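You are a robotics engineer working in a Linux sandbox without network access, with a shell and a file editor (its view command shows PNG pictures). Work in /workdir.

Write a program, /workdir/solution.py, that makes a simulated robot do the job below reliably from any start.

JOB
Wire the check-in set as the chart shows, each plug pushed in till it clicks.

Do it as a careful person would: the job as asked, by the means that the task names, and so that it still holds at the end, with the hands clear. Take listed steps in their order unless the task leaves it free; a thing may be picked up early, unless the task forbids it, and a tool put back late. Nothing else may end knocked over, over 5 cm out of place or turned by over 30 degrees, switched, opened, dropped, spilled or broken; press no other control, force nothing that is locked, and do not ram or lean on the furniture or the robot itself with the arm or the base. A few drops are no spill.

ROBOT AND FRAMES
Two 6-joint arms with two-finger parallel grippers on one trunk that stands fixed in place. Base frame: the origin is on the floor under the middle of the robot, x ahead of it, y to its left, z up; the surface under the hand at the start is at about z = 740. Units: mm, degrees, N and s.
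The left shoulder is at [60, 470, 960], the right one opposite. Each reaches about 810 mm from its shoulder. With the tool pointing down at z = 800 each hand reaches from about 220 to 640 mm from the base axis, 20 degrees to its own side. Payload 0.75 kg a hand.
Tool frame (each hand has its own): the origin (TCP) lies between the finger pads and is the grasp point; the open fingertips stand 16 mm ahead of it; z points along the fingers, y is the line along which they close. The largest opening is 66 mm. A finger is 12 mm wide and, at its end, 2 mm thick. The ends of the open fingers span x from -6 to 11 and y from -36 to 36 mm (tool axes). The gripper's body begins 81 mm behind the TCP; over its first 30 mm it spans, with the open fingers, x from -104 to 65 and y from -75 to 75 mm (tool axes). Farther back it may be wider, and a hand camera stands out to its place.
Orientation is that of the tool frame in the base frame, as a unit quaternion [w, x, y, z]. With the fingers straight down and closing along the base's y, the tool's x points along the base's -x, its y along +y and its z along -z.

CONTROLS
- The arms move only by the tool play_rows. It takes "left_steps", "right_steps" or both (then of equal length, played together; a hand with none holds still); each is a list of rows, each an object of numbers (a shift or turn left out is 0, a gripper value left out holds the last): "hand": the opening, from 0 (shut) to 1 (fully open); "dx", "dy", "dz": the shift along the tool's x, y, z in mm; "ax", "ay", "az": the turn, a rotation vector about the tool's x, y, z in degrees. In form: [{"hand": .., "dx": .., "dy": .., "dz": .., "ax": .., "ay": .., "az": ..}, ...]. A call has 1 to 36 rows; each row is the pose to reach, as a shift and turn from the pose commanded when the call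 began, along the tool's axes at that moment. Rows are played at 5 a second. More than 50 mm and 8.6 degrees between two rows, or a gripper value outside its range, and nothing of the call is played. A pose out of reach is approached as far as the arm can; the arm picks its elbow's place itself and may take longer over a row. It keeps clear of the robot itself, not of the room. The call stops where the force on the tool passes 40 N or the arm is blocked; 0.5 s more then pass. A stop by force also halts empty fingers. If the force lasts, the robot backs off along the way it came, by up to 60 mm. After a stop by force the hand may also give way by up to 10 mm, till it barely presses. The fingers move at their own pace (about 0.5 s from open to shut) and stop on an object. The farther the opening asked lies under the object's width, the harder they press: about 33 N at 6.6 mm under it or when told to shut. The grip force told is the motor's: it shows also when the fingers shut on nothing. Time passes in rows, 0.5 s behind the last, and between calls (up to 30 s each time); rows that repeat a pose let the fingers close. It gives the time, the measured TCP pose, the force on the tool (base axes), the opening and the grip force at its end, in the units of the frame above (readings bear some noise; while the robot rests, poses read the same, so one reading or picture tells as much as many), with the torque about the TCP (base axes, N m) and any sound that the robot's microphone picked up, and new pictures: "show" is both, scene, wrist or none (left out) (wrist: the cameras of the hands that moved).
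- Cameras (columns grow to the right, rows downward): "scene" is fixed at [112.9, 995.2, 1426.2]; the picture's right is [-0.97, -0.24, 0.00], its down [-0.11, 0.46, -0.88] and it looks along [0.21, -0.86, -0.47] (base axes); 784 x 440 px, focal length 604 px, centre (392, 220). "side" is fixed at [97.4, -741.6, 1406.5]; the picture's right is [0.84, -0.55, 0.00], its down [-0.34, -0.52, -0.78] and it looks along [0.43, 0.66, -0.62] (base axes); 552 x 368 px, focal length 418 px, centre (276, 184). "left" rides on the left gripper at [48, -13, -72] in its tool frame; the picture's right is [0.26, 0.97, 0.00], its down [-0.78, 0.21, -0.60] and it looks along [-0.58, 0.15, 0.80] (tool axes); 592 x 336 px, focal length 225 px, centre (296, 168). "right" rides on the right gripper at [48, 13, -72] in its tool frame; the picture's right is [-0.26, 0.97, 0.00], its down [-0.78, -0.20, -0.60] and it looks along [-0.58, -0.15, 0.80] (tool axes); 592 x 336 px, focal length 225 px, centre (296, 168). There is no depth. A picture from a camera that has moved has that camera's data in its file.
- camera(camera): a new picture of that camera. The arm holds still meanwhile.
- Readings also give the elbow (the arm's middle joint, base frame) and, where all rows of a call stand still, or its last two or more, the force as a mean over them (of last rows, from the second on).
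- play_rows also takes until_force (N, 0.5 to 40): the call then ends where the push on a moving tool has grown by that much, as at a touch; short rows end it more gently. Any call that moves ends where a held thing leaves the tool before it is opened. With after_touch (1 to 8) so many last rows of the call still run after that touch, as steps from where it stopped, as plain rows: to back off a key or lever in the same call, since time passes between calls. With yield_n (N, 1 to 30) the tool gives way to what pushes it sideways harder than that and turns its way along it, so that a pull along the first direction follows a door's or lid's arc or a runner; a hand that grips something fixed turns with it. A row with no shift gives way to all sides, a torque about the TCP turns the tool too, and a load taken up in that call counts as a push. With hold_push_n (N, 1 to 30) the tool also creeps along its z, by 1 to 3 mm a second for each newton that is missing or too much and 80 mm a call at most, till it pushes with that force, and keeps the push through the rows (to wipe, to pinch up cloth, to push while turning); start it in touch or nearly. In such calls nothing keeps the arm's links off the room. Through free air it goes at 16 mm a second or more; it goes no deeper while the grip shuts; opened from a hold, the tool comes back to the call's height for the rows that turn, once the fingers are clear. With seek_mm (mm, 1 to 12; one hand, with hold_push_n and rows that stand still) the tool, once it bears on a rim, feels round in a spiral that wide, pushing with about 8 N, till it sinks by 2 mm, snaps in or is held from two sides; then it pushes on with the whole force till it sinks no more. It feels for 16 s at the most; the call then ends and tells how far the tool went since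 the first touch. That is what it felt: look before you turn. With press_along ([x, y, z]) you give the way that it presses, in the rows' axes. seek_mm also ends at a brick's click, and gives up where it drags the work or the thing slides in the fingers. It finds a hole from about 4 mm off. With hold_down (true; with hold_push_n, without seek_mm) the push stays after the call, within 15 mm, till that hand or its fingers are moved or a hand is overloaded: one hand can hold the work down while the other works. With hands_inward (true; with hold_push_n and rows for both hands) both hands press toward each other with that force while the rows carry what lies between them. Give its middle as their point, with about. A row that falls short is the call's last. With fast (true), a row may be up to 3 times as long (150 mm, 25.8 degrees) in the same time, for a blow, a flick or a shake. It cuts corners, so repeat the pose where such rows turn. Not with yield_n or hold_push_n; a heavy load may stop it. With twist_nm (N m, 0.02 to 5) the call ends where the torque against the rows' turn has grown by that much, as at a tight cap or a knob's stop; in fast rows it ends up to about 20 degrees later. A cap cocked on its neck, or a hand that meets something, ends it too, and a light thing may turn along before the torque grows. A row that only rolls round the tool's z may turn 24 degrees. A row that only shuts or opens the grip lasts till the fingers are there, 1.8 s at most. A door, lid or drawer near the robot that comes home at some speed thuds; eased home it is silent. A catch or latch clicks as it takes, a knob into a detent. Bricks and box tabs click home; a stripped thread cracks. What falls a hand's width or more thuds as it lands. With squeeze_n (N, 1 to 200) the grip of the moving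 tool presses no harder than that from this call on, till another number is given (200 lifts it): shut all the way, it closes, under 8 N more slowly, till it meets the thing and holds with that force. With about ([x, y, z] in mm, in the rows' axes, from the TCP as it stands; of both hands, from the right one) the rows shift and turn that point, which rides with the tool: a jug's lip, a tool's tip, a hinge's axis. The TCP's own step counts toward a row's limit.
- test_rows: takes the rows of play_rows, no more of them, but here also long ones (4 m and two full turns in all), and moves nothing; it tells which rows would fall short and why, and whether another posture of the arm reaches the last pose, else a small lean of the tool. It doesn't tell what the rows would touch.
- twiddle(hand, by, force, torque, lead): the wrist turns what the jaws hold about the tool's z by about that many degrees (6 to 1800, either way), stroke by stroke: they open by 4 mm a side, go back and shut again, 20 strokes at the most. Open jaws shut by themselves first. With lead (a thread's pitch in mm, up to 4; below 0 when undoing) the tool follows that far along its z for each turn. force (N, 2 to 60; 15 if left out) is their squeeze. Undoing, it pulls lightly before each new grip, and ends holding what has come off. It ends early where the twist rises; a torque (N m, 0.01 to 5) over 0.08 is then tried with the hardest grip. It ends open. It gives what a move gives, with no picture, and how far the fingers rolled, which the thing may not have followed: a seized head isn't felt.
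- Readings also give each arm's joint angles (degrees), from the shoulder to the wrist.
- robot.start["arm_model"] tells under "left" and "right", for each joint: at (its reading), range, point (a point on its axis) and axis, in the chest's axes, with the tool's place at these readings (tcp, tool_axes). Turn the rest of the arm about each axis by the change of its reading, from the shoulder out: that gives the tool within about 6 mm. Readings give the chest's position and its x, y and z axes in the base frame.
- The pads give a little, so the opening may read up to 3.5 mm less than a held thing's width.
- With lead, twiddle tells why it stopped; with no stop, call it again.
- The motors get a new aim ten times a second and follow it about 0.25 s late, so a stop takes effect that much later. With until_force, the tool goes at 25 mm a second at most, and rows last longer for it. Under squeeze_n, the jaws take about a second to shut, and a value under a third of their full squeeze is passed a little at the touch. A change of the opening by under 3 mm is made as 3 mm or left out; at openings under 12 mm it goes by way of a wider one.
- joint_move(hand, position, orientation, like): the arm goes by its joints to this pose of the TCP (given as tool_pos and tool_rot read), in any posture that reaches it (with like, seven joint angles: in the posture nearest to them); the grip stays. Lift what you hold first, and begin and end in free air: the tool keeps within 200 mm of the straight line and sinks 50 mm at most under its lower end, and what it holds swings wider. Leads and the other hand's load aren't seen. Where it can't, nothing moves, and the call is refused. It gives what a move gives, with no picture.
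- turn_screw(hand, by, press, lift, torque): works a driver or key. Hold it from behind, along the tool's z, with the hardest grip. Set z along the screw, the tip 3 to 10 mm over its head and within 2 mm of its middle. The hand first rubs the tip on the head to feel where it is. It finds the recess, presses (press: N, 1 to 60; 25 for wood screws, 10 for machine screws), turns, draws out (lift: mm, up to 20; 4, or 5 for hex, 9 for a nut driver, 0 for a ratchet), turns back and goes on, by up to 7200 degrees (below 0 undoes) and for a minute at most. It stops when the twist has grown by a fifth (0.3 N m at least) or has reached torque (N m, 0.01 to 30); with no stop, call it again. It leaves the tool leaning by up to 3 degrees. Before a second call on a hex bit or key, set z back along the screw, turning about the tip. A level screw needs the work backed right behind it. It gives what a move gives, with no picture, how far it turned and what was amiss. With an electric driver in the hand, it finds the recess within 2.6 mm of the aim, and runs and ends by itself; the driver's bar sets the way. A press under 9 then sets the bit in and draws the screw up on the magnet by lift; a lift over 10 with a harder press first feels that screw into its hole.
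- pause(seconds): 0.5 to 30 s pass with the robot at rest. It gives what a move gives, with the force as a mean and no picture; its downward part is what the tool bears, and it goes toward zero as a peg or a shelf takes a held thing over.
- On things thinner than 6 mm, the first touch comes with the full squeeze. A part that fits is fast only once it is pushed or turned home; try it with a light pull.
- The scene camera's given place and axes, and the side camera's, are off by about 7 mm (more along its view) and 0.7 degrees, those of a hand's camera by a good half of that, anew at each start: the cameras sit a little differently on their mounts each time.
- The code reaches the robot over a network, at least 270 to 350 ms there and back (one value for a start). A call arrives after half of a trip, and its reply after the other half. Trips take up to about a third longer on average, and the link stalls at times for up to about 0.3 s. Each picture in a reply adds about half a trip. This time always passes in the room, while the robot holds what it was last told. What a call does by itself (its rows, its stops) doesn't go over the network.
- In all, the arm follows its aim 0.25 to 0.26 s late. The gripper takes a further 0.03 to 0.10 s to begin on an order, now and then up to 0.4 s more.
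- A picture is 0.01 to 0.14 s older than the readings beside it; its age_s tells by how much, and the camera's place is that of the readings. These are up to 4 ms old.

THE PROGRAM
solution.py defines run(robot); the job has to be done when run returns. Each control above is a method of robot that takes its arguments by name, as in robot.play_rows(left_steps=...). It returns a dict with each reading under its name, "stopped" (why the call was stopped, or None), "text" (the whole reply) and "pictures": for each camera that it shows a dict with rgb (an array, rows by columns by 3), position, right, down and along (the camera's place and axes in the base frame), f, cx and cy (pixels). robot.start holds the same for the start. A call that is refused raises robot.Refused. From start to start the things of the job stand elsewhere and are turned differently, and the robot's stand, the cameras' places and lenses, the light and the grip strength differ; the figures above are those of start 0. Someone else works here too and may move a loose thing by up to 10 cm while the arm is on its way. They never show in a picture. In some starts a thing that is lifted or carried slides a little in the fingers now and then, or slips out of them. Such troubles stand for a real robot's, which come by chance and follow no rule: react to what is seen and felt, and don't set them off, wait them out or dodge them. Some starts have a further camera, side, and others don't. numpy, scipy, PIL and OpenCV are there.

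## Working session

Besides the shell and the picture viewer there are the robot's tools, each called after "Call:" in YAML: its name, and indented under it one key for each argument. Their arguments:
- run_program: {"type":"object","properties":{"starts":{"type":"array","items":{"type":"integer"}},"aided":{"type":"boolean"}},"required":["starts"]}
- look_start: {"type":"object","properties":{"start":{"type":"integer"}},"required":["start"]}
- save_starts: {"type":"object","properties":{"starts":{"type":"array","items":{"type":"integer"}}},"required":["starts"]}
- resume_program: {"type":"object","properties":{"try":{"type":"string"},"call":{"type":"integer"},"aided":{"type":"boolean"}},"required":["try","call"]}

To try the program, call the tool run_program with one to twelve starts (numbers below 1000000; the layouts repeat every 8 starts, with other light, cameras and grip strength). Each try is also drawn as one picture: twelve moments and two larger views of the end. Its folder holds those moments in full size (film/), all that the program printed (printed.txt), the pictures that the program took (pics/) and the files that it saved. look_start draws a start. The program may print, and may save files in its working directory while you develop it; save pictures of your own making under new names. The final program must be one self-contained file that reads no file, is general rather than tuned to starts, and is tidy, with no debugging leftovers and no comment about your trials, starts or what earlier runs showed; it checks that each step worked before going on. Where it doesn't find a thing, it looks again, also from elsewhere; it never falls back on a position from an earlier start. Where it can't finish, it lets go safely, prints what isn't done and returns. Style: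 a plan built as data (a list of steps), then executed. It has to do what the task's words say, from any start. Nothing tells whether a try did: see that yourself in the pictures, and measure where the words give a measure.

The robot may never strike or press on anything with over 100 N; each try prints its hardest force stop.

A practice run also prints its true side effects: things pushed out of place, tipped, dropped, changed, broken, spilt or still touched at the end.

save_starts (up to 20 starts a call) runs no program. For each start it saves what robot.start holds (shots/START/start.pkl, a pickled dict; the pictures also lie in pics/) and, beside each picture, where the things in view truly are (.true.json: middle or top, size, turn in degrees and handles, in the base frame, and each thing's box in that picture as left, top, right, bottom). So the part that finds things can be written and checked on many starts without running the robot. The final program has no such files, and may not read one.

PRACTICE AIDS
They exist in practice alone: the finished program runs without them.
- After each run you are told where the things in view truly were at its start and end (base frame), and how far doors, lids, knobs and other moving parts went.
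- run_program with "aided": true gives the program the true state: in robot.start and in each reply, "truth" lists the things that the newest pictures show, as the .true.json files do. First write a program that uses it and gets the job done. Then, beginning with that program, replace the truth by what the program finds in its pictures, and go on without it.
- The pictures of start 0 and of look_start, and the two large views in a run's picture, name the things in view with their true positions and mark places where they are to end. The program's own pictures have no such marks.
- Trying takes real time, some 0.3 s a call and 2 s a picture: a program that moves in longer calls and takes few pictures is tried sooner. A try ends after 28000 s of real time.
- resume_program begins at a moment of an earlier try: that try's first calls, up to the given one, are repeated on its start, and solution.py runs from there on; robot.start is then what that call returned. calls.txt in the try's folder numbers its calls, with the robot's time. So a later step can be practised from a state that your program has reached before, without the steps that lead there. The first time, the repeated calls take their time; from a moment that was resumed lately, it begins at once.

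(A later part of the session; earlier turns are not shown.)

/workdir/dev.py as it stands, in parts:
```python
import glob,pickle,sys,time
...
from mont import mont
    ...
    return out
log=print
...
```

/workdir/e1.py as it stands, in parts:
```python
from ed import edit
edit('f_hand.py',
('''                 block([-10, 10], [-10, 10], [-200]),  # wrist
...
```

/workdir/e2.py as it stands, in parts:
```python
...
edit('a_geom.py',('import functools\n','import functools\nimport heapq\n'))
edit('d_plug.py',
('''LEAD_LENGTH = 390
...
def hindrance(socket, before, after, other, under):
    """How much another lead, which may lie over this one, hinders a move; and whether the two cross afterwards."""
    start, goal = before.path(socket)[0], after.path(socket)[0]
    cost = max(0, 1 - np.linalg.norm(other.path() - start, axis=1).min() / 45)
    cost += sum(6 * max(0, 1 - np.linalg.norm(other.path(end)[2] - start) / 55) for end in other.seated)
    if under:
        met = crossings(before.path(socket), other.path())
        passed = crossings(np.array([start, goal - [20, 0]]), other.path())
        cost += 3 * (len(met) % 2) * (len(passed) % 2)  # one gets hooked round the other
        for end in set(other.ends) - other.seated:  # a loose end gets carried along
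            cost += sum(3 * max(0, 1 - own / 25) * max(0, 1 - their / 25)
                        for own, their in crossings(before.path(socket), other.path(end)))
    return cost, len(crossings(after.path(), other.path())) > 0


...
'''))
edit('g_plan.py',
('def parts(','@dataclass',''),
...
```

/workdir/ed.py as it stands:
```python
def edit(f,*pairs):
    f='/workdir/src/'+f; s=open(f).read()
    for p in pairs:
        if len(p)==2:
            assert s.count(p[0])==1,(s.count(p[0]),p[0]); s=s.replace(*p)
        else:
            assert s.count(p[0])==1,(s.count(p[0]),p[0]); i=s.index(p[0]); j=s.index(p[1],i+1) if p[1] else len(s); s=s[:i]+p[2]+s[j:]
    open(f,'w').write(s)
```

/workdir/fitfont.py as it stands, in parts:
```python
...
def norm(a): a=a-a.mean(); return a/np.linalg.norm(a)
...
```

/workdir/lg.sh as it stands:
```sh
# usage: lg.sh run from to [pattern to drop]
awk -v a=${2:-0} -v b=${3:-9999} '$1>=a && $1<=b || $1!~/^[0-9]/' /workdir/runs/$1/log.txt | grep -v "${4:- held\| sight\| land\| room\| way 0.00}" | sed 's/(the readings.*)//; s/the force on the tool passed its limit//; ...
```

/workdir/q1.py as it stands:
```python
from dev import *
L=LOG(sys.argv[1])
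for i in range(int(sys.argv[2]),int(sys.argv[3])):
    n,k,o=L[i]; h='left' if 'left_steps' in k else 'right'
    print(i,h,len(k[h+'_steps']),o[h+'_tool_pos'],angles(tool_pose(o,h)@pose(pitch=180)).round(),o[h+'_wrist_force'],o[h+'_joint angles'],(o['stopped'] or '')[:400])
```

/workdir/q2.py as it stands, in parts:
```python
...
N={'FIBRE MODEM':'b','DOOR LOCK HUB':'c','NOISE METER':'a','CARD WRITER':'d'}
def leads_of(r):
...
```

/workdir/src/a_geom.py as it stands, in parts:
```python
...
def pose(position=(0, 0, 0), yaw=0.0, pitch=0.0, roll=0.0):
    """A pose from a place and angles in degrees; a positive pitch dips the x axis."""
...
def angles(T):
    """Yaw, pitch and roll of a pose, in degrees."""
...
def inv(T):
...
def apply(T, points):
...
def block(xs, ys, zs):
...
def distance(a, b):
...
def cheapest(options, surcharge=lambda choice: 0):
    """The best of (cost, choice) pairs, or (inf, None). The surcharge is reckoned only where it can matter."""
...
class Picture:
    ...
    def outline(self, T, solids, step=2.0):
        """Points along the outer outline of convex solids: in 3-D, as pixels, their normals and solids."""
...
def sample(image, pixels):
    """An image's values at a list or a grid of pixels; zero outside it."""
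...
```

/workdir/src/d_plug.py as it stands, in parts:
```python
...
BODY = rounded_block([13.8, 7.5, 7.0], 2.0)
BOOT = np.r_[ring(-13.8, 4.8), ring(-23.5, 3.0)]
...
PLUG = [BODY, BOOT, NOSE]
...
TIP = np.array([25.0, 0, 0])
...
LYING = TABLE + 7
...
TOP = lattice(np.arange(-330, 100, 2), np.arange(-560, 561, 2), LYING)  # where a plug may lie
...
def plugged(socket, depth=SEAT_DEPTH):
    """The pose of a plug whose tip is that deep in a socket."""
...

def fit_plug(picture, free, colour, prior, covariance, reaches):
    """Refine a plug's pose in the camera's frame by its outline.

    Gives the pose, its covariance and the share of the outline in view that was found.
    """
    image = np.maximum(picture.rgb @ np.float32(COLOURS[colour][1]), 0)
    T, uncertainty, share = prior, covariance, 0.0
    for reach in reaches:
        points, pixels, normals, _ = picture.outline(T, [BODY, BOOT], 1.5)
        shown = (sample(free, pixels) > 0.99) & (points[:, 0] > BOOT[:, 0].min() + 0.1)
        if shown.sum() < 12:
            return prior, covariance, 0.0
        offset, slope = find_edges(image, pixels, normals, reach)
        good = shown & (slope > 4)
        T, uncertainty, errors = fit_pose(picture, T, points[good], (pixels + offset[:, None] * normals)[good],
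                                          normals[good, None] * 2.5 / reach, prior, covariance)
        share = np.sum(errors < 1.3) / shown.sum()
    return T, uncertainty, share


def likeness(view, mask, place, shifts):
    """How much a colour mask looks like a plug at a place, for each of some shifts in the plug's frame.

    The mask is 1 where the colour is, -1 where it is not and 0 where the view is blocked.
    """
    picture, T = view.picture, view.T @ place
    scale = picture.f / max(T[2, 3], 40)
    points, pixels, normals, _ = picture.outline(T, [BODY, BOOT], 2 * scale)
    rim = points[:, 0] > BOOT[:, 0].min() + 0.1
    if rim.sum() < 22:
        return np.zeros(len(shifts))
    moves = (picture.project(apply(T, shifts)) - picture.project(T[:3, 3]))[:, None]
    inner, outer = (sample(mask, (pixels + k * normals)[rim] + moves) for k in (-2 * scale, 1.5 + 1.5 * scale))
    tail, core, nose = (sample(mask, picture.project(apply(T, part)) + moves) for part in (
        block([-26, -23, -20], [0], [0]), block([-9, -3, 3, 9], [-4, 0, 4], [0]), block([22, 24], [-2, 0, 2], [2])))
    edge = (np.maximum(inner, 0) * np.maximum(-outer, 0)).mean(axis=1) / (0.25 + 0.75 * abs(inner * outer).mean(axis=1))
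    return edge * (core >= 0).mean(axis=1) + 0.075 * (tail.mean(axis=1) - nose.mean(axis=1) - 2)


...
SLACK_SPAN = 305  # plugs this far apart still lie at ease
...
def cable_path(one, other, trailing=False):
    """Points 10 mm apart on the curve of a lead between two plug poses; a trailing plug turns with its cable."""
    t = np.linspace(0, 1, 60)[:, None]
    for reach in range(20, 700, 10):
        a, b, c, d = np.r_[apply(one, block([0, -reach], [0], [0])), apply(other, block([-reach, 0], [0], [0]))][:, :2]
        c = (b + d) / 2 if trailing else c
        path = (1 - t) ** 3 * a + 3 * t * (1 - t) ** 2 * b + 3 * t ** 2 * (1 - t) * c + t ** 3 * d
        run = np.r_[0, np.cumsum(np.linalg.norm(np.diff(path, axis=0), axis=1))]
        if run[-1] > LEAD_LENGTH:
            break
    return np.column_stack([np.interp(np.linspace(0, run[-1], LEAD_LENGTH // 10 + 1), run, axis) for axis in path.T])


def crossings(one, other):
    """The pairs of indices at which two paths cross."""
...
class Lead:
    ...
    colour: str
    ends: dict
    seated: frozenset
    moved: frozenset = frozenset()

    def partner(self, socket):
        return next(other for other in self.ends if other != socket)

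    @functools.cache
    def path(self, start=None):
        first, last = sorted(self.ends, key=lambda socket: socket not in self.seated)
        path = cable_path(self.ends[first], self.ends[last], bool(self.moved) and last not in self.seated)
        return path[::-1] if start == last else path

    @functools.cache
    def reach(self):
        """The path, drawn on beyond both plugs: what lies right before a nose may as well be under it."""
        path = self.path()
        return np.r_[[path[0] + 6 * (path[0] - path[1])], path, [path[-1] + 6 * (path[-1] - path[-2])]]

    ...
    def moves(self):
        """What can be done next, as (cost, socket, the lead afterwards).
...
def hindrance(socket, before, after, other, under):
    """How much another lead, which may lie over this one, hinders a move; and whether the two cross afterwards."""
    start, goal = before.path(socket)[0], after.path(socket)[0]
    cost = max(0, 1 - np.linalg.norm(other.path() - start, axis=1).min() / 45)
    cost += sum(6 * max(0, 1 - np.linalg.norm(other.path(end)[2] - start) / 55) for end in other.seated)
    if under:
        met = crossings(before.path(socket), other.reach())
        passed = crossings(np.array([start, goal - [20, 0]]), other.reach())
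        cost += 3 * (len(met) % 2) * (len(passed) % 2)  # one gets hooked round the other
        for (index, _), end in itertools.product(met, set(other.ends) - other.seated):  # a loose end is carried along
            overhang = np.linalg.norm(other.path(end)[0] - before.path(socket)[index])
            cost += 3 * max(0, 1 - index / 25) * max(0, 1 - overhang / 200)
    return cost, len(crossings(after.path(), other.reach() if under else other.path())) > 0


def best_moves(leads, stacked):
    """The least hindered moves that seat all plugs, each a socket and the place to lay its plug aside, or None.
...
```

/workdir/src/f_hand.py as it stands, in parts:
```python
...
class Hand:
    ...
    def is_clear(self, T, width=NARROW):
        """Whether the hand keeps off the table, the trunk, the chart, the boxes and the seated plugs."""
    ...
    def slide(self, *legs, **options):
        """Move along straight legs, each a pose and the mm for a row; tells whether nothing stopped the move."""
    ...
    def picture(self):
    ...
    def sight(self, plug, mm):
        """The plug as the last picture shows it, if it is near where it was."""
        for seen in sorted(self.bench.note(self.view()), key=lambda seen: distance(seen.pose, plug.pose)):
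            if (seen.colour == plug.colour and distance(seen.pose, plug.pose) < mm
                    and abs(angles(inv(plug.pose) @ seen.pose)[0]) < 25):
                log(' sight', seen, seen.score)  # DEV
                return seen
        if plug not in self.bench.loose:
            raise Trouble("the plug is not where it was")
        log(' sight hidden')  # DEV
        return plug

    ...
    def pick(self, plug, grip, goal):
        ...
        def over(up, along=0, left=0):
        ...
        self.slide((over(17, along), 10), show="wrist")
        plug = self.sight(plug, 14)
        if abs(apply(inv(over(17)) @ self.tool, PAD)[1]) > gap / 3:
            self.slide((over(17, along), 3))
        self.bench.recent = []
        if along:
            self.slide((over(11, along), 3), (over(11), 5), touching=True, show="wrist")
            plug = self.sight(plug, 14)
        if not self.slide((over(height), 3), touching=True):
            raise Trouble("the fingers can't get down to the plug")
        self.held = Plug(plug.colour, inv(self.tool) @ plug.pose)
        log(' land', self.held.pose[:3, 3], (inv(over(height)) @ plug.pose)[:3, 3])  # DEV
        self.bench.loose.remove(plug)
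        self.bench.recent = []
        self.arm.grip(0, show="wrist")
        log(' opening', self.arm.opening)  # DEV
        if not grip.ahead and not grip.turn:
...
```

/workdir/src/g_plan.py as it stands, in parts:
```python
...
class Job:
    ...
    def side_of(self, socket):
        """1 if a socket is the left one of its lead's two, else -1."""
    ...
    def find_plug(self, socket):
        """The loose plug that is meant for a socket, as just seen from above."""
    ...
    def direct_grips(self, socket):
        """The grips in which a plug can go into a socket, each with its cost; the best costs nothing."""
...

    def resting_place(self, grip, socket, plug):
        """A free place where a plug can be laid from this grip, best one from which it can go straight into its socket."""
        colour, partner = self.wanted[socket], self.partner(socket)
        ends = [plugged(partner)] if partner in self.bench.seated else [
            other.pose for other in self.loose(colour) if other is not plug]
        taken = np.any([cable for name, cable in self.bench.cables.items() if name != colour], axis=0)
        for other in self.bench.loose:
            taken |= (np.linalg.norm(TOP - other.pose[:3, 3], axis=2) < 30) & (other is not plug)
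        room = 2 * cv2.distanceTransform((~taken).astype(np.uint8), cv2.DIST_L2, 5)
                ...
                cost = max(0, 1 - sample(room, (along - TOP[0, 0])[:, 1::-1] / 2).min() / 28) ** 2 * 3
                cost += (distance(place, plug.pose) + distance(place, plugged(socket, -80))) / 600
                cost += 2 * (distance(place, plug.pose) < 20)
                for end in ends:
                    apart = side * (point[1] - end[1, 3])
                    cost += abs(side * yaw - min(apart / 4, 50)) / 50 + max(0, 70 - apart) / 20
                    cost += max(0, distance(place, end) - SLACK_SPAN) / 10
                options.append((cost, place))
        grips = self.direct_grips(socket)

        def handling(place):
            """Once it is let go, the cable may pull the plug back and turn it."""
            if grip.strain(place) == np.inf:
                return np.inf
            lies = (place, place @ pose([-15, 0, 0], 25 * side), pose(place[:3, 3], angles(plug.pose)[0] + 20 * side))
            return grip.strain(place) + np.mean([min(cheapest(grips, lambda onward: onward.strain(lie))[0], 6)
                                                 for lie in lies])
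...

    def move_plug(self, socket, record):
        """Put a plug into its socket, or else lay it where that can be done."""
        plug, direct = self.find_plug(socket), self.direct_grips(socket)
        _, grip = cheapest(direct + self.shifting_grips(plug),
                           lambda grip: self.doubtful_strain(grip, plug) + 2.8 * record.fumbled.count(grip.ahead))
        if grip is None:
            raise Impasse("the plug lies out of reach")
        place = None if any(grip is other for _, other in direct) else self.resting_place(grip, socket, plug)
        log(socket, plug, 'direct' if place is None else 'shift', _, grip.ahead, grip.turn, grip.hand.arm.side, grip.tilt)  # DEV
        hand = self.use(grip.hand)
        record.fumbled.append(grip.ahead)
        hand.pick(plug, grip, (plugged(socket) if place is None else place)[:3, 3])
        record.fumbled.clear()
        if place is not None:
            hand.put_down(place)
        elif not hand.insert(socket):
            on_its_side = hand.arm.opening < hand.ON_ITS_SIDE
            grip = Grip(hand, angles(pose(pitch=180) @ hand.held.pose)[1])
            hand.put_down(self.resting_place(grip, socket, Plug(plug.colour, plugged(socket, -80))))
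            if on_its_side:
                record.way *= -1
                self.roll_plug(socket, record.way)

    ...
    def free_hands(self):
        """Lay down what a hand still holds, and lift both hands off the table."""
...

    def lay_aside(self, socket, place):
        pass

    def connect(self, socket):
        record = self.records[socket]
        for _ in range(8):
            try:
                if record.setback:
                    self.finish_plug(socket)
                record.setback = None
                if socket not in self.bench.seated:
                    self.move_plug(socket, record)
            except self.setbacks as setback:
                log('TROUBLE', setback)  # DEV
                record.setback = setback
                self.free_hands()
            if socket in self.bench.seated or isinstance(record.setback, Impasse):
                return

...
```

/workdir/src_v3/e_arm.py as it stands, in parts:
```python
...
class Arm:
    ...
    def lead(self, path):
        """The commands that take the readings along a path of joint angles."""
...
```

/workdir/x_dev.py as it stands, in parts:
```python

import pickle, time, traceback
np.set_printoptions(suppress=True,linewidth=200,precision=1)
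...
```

View /workdir/v/a.png

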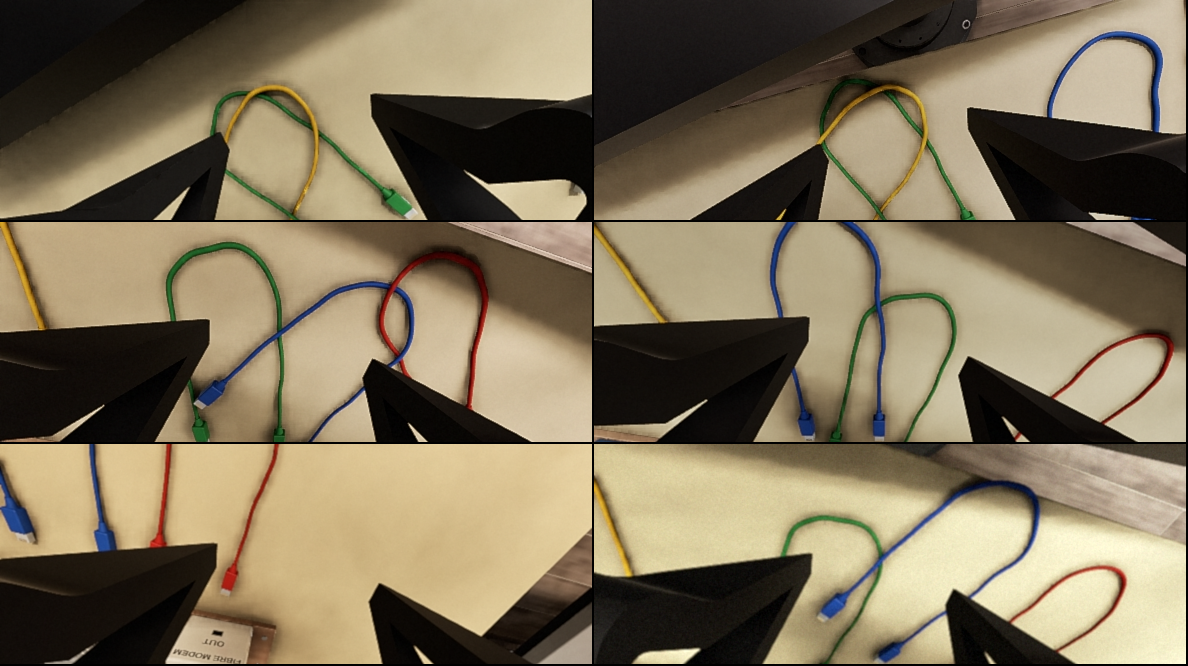

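```bash
cd /workdir && cat > q6.py <<'E'
from q2 import *
import dev
I={v:k for k,v in N.items()}
gy=[('green','yellow'),('yellow','green')]; bg=[('blue','green')]
ST={0:gy,1:[],2:[],3:gy,4:bg+[('red','blue')],5:bg,6:[],7:bg}
OLD={0:['BCDAdbca'],1:['BACdDacb'],2:['BCdDAcba'],3:['BACdDbca'],4:['bAadDBCc','dbAaDBCc','bB~dDAaBCc','bB~dDBCcAa'],5:['bAadDBCc','bB~dDAaBCc'],6:['BAdaDCcb'],7:['AbadDCBc']}
def show(leads,stacked,order):
    out=[]; tot=0; stacked=frozenset(stacked)
    for m in re.findall('.~?',order):
        s=I.get(m[0],m[0]); lead=[l for l in leads if s in l.ends][0]
        cost,_,after=[x for x in lead.moves() if x[1]==s and (s in x[2].seated)==(len(m)==1)][0]; txt=m+(':%.1f'%cost if cost>.05 else '')
        stack={p for p in stacked if lead.colour not in p}
        for o in leads:
            if o is lead: continue
            pairs=stacked&{(lead.colour,o.colour),(o.colour,lead.colour)}; u=(o.colour,lead.colour) in pairs
            e,c=hindrance(s,lead,after,o,u); e0=hindrance(s,lead,after,o,False)[0]; cost+=e
            if e>.05: txt+=' %s%.1f'%(o.colour[0],e0)+('+%.1f'%(e-e0) if e-e0>.05 else '')
            stack|=(pairs or {(lead.colour,o.colour)}) if c else set()
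        leads=[after if l is lead else l for l in leads]; stacked=frozenset(stack); tot+=cost; out.append(txt)
    print('  %.1f '%tot,' | '.join(out))
R=[]; dev.log=lambda *a:R.append(''.join(N.get(s.rstrip('~'),s.rstrip('~'))+'~'*('~' in s) for s in a[2]))
for k,r in enumerate(sorted(glob.glob('runs/022*/log.txt'))):
    leads=leads_of(r); best_moves(leads,ST[k]); print('L',k)
    for o in [R[-1]]+(OLD[k] if len(sys.argv)<2 else []): show(leads,ST[k],o)
E
python3 q6.py
```

```text
L 0
  2.7  B | C:0.7 | b r0.0+0.1 | c | D y0.0+0.1 | A:1.2 | d y0.0+0.2 | a g0.4
  2.7  B | C:0.7 | D y0.0+0.1 | A:1.2 | d y0.0+0.2 | b r0.0+0.1 | c | a g0.4
L 1
  4.0  B:0.9 | C:0.2 | c | b | A:0.9 | a~:2.0 | d | a | D
  4.9  B:0.9 | A:0.9 | C:0.2 | d y0.0+0.6 | D y0.0+0.2 | a g1.9 | c | b y0.2
L 2
  2.5  B | A:0.5 | a | d | D | C:0.2 | c | b r1.8
  5.5  B | C:0.2 | d | D r0.5 | A:0.5 | c | b r1.8 | a g2.6
L 3
  5.3  B | D:2.5 y0.0+0.2 | C:0.7 | b r0.0+0.1 | c | A:0.8 g0.0+0.5 | d y0.0+0.3 | a g0.3
  6.0  B | A:0.8 g0.0+2.3 | C:0.7 | d y0.0+0.7 | D r0.5 y0.0+0.6 | b r0.0+0.1 | c | a g0.3
L 4
  6.8  d:0.8 b0.0+2.8 | b:0.3 r0.0+0.2 g0.1 | D | B r0.0+0.2 | C:0.6 b0.3 | c | A:0.5 | a g0.9
  11.4  b:0.3 r0.0+0.2 g0.1 | A:0.5 | a | d:0.8 b0.0+2.1 y0.0+3.0 | D b0.0+1.5 y1.6 | B r0.0+0.2 y0.1 | C:0.6 b0.3 | c
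  12.2  d:0.8 b0.0+2.8 | b:0.3 r0.0+0.2 g0.1 | A:0.5 g0.9 | a g0.7+3.0 | D y1.6 | B r0.0+0.2 y0.1 | C:0.6 b0.3 | c
  10.0  b:0.3 r0.0+0.2 g0.1 | B~:2.0 r0.0+0.2 g0.6 | d:0.8 | D | A:0.5 | a g0.9 | B r0.0+3.4 | C:0.6 b0.3 | c
  10.0  b:0.3 r0.0+0.2 g0.1 | B~:2.0 r0.0+0.2 g0.6 | d:0.8 | D | B r0.0+3.4 | C:0.6 b0.3 | c | A:0.5 | a g0.9
L 5
  11.2  b:0.9 | B~:2.0 g0.1 | A:0.8 | a | d:0.4 | D y3.7 | B r0.6 | C | c b2.6
  13.7  b:0.9 | A:0.8 | a | d:0.4 b0.2+2.1 | D b0.0+1.4 y3.7 | B g1.5 | C | c b2.6
  11.5  b:0.9 | B~:2.0 g0.1 | d:0.4 | D | A:0.8 g0.2+3.0 | a g0.8 | B r0.6 | C | c b2.6
L 6
  1.1  B | a | A g0.2 | d y0.2 | D | C:0.2 | c | b r0.5
  2.1  B | A g0.2 | d y0.0+1.2 | a | D | C:0.2 | c | b r0.5
L 7
  3.0  A:0.8 | a | d | D | B:1.1 y0.9 | C | c | b y0.2
  4.3  A:0.8 | b:0.4 y0.2 | a | d | D | C | B r0.8 y0.9 | c b1.2
```

```bash
cd /workdir && cat > e3.py <<'E'
from ed import edit
edit('d_plug.py',
('c = (b + d) / 2 if trailing else c','c = (b + c + d) / 3 if trailing else c'),
('''    def reach(self):''','''    @functools.cache
    def moves''','''    def reach(self, start=None):
        """The path, drawn on beyond both plugs: what lies right before a nose may as well be under it."""
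        path = self.path(start)
        return np.r_[[path[0] + 6 * (path[0] - path[1])], path, [path[-1] + 6 * (path[-1] - path[-2])]]

'''),
('''        for (index, _), end in''','''    return cost, len''','''        for end in set(other.ends) - other.seated:  # a loose end gets carried along
            for overhang, behind in crossings(other.reach(end), before.path(socket))[:1]:
                cost += 5 * max(0, 1 - behind / 25) * max(0, 1 - overhang / 20)
'''))
E
python3 e3.py; python3 q6.py
```

```text
L 0
  3.2  B | D | C:0.7 | b r0.0+0.2 | c | A:1.2 | d y0.0+0.8 | a g0.4
  3.2  B | C:0.7 | D | A:1.2 | d y0.0+0.8 | b r0.0+0.2 | c | a g0.4
L 1
  4.0  B:0.9 | C:0.2 | c | b | A:0.9 | a~:2.0 | d | a | D
  4.6  B:0.9 | A:0.9 | C:0.2 | d y0.0+0.5 | D | a g1.9 | c | b y0.2
L 2
  2.5  B | A:0.5 | a | d | D | C:0.2 | c | b r1.8
  5.4  B | C:0.2 | d | D r0.4 | A:0.5 | c | b r1.8 | a g2.6
L 3
  4.9  B | A:0.8 g0.0+2.1 | d y0.0+1.0 | D | C:0.7 | b r0.0+0.1 | c | a g0.3
  5.3  B | A:0.8 g0.0+2.1 | C:0.7 | d y0.0+1.0 | D r0.3 | b r0.0+0.1 | c | a g0.3
L 4
  6.3  b:0.3 r0.0+0.1 g0.1 | B~:2.0 g0.6 | d:0.8 | D | B | C:0.6 b0.3 | c | A:0.5 | a g0.9
  14.5  b:0.3 r0.0+0.1 g0.1 | A:0.5 | a | d:0.8 b0.0+4.0 y0.0+3.0 | D b0.0+3.0 y1.6 | B y0.1 | C:0.6 b0.3 | c
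  13.0  d:0.8 b0.0+4.2 | b:0.3 r0.0+0.1 g0.1 | A:0.5 g0.8 | a g0.5+3.0 | D y1.6 | B y0.1 | C:0.6 b0.3 | c
  6.3  b:0.3 r0.0+0.1 g0.1 | B~:2.0 g0.6 | d:0.8 | D | A:0.5 | a g0.9 | B | C:0.6 b0.3 | c
  6.3  b:0.3 r0.0+0.1 g0.1 | B~:2.0 g0.6 | d:0.8 | D | B | C:0.6 b0.3 | c | A:0.5 | a g0.9
L 5
  10.9  b:0.9 | B~:2.0 g0.1 | d:0.4 | D~:2.0 | B r0.6 | C | A:0.8 g0.6 | D | a g0.8 | c b2.6
  14.9  b:0.9 | A:0.8 | a | d:0.4 b0.0+2.8 | D b0.0+2.1 y3.7 | B g1.5 | C | c b2.6
  11.5  b:0.9 | B~:2.0 g0.1 | d:0.4 | D | A:0.8 g0.2+3.0 | a g0.8 | B r0.6 | C | c b2.6
L 6
  1.1  B | a | A g0.2 | d y0.2 | D | C:0.2 | c | b r0.5
  2.3  B | A g0.2 | d y0.0+1.4 | a | D | C:0.2 | c | b r0.5
L 7
  3.0  A:0.8 | a | d | D | B:1.1 y0.9 | C | c | b y0.2
  3.9  A:0.8 | b:0.4 y0.1 | a | d | D | C | B r0.5 y0.9 | c b1.2
```

```bash
cd /workdir && sh lg.sh 023_start1007 30 76 ' held\| sight'; python3 q1.py 023_start1007 38 44 | cut -c1-200;  python3 q1.py 023_start1007 70 75 | cut -c1-200; grep STOP runs/023_start1012/log.txt | cut -c1-100; sh lg.sh 023_start1012 265 273 ' held\| sight'; python3 q1.py 023_start1012 270 274 | cut -c1-200; python3 see2.py 023_start1007 38 41 72 023_start1012 267 271 272
```

```text
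30 blue[-126.4 81.1 -34.8][-34 5 -3] blue[-181.5 2.6 -34.8][-28 0 -4] red[-105.1 181.6 -34.5][-17 3 -5] red[-81.1 268.3 -34.5][-13 2 13] green[-84.6 -89.1 -34.7][-20 5 -4
30 order 2.34 ['A', 'NOISE METER', 'CARD WRITER', 'D', 'B', 'C', 'DOOR LOCK HUB', 'FIBRE MODEM']
32 rest 4.79 [-190. 0. -34.5] -10.00
32 A yellow[-111.9 -201. -34.9][ 1 0 -2] shift 3.64 0 0 right 15
33 way 0.00 [0. 0. 0.] 54
33 room ((0.21285714285714286), -2, 7, 0.7)
36 land [ 1.8 -0.9 11.6] [ 1.2 -0. 11.2]
37 opening 13.90
41 STOP stopped in row 2 (right hand): at 40 N (the reading
44 rest 0.56 [-190. 60. -34.5] -10.00
44 A yellow[-175.1 4.1 -32.9][34 -2 4] shift 3.58 0 0 right 15
46 way 0.47 [-20. -10. 0.] 145
46 room ((0.8928571428571428), 1, 7, 4.5)
52 land [ 4.5 -0.6 13.5] [ 5.1 0. 14.1]
53 opening 13.90
60 A yellow[-186.9 58.9 -34.5][22 1 -2] direct 0.00 0 0 left 32
63 way 0.00 [0. 0. 0.] 972
63 room ((0.21285714285714286), -2, 7, 0.7)
68 land [ 1.7 0.7 13.1] [ 1.7 0. 11.7]
69 opening 13.90
73 TROUBLE the arm can't go that way
cpu 83
38 right 8 [394.0, -248.0, 820.4] [ -1. -17.  -2.] [0.8, -0.4, -5.6] [39.8, 18.2, 0.0, 117.6, -22.4, 34.7, 58.2] 
39 right 16 [336.8, -37.4, 812.6] [-13. -17.  -0.] [-3.7, -9.3, 1.4] [63.9, 39.8, 0.0, 80.0, -20.2, 58.1, 87.6] 
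40 right 10 [340.7, -32.7, 774.2] [-13. -18.   1.] [-4.9, -9.6, 20.4] [64.0, 44.4, 0.0, 79.8, -22.1, 53.2, 90.0] 
41 right 3 [339.9, -32.8, 768.8] [-13. -18.   0.] [-0.2, -0.2, 1.9] [64.0, 45.0, 0.0, 79.8, -22.3, 52.8, 90.2] stopped in row 2 (right hand): the force on the tool passed its limit at 40 N (the readin
42 right 9 [340.3, -32.8, 829.1] [-13. -18.   0.] [0.1, 1.1, -4.7] [64.0, 38.9, 0.0, 78.4, -20.5, 60.1, 87.1] 
43 right 7 [306.3, -37.3, 853.2] [-3. -3. -1.] [0.3, 1.5, -4.0] [61.6, 35.2, 0.0, 78.0, -3.5, 66.8, 66.3] 
70 left 8 [340.7, 8.7, 822.2] [ 13. -32.   0.] [0.4, -3.0, -4.9] [69.8, 44.5, 0.0, 73.4, -35.7, 63.2, 100.0] 
71 left 11 [477.4, 3.0, 817.1] [ -9. -39.   0.] [-2.2, 3.1, 1.9] [56.8, 49.9, 0.0, 66.8, -42.7, 43.6, 74.7] 
72 left 5 [480.4, 2.2, 791.9] [ -8. -39.   0.] [-7.0, 9.8, 4.2] [56.6, 53.3, 0.0, 65.4, -43.7, 42.4, 76.4] 
73 left 7 [498.3, 2.2, 795.9] [ -8. -14.  -1.] [-12.3, 14.1, 1.7] [49.6, 69.6, 0.0, 24.0, -9.2, 75.2, 43.1] 
74 left 13 [447.1, 6.4, 763.9] [ -8. -14.  -1.] [-7.9, 11.3, 6.2] [53.2, 58.3, 0.0, 53.1, -11.0, 58.3, 49.9] 
272 STOP stopped in row 7 (left hand): the force on the tool passed its limit at 64 N (the readings
273 STOP stopped in row 4 (left hand): the force on the tool passed its limit at 53 N (the readings
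555 STOP stopped in row 7 (left hand): the force on the tool passed its limit at 40 N (the readings
556 STOP stopped in row 5 (left hand): the force on the tool passed its limit at 47 N (the readings
265 rest 2.09 [-115. 180. -34.5] -50.00
265 B blue[-77.8 -39.6 -29.8][145 3 -25] shift 5.89 -32 155 left 35
267 way 1.50 [0. 0. 0.] 607
267 room ((0.33285714285714285), 1, 7, 0.7)
272 STOP stopped in row 7 (left hand): at 64 N (the readings
273 STOP stopped in row 4 (left hand): at 53 N (the readings
273 TROUBLE the fingers can't get down to the plug
cpu 167
270 left 3 [498.2, 10.5, 792.9] [-52. -35.  -2.] [-1.9, 1.2, 10.9] [44.2, 49.1, 0.0, 71.9, 16.4, 25.6, -21.7] 
271 left 3 [498.4, 9.7, 790.6] [-52. -35.  -2.] [-4.2, 0.7, 14.1] [44.2, 49.4, 0.0, 71.9, 17.1, 25.1, -22.4] 
272 left 7 [498.5, 10.1, 790.2] [-65. -45.  -4.] [-6.6, 7.5, 5.1] [39.8, 49.9, 0.0, 76.0, 58.9, 25.2, -75.6] stopped in row 7 (left hand): the force on the tool passed its limit at 64 N (the readings 
273 left 12 [498.6, 9.6, 791.3] [-66. -46.  -4.] [-2.1, 3.4, 4.9] [39.5, 49.9, 0.0, 76.2, 61.2, 25.7, -78.2] stopped in row 4 (left hand): the force on the tool passed its limit at 53 N (the readings 
```

View /workdir/v/a.png

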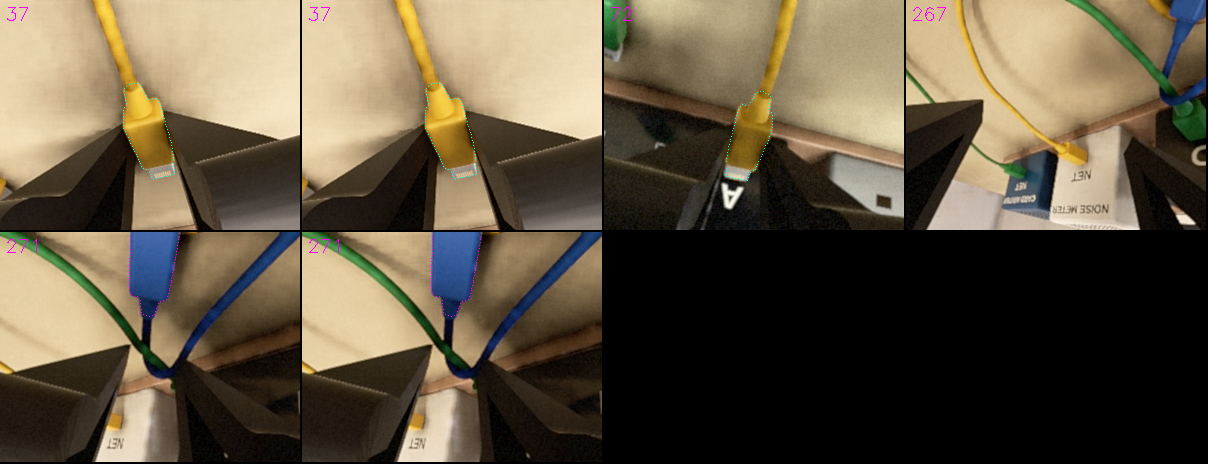

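```bash
cd /workdir && cat > e4.py <<'E'
from ed import edit
edit('d_plug.py',
('''def fit_plug(''','''def plug_outline(picture, T, step):
    """The outline of a plug's coloured part, but for what its cable or its nose hides: points, pixels and normals."""
    points, pixels, normals, part = picture.outline(T, PLUG if inv(T)[0, 3] > TIP[0] else PLUG[:2], step)
    rim = (part < 2) & (points[:, 0] > BOOT[:, 0].min() + 0.1)
    return points[rim], pixels[rim], normals[rim]


def fit_plug('''),
('''        points, pixels, normals, _ = picture.outline(T, [BODY, BOOT], 1.5)
        shown = (sample(free, pixels) > 0.99) & (points[:, 0] > BOOT[:, 0].min() + 0.1)
''','''        points, pixels, normals = plug_outline(picture, T, 1.5)
        shown = sample(free, pixels) > 0.99
'''),
('''    points, pixels, normals, _ = picture.outline(T, [BODY, BOOT], 2 * scale)
    rim = points[:, 0] > BOOT[:, 0].min() + 0.1
    if rim.sum() < 22:''','''    _, pixels, normals = plug_outline(picture, T, 2 * scale)
    if len(pixels) < 22:'''),
('(pixels + k * normals)[rim] + moves','pixels + k * normals + moves'))
edit('f_hand.py',
('''            if (seen.colour == plug.colour and distance(seen.pose, plug.pose) < mm
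                    and abs(angles(inv(plug.pose) @ seen.pose)[0]) < 25):
''','''            turn = abs(angles(inv(plug.pose) @ seen.pose)[0])
            if seen.colour == plug.colour and distance(seen.pose, plug.pose) < mm and not 25 < turn < 155:
                if turn > 90:  # with its boot out of sight, a plug looks alike both ways round
                    seen.pose = seen.pose @ pose(yaw=180)
'''),
('''        if not self.slide((over(height), 3), touching=True):''','''        if not (self.is_clear(pose([-3, 0, 4]) @ over(height)) and self.slide((over(height), 3), touching=True)):'''))
edit('g_plan.py',
('''    def resting_place(self, grip, socket, plug):''','''        grips = self.direct_grips(socket)''','''    def resting_place(self, grip, socket, plug, near=None):
        """A free place where a plug can be laid from this grip, best one from which it can go straight in."""
        colour, partner = self.wanted[socket], self.partner(socket)
        others = [other for other in self.bench.loose if other is not plug]
        ends = [plugged(partner)] if partner in self.bench.seated else [
            other.pose for other in others if other.colour == colour]
        taken = np.any([cable for name, cable in self.bench.cables.items() if name != colour], axis=0)
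        for other in others:
            taken |= np.linalg.norm(TOP - other.pose[:3, 3], axis=2) < 30
        room = 2 * cv2.distanceTransform((~taken).astype(np.uint8), cv2.DIST_L2, 5)
        side, options = self.side_of(socket), []
        for point in block(range(-190, -50, 15), range(-400, 401, 20), [LYING]):
            if any(distance(pose(point), other.pose) < 36 for other in others):
                continue
            for yaw in side * np.array([-10, 10, 30, 50]):
                place = pose(point, yaw)
                along = apply(place, block([-20, 0, 20], [0], [0]))
                cost = max(0, 1 - sample(room, (along - TOP[0, 0])[:, 1::-1] / 2).min() / 28) ** 2 * 3
                cost += (distance(place, plug.pose) + distance(place, plugged(socket, -80))) / 600
                cost += 2 * (distance(place, plug.pose) < 20) + (0 if near is None else distance(place, near) / 30)
                for end in ends:
                    apart = side * (point[1] - end[1, 3])
                    cost += abs(side * yaw - min(apart / 4, 50)) / 50 + max(0, 70 - apart) / 20
                    cost += max(0, distance(place, end) - SLACK_SPAN) / 10
                options.append((cost, place))
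'''),
('''    def move_plug(self, socket, record):''','''        _, grip = cheapest(direct +''','''    def move_plug(self, socket, plug, aside=None):
        """Lay a plug aside, if a place is given. Else put it into its socket, or lay it where that can be done."""
        record, direct = self.records[socket], self.direct_grips(socket) if aside is None else []
'''),
('''self.resting_place(grip, socket, plug)
''','''self.resting_place(grip, socket, plug, aside)
'''),
('self.move_plug(socket, record)','self.move_plug(socket, self.find_plug(socket))'),
('''    def lay_aside(self, socket, place):
        pass
''','''    def lay_aside(self, socket, place):
        """Get a plug out of the other leads' way; the job goes on even where that can't be done."""
        for _ in range(4):
            try:
                plug = self.find_plug(socket)
                if distance(plug.pose, place) < 70:
                    return
                self.move_plug(socket, plug, place)
            except self.setbacks:
                log('TROUBLE', sys.exc_info()[1])  # DEV
                self.free_hands()
'''))
E
python3 e4.py; sed -i 's/^import pickle, time, traceback/import pickle, time, traceback, sys/' x_dev.py; sh build.sh
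```

```text
(no output)
```

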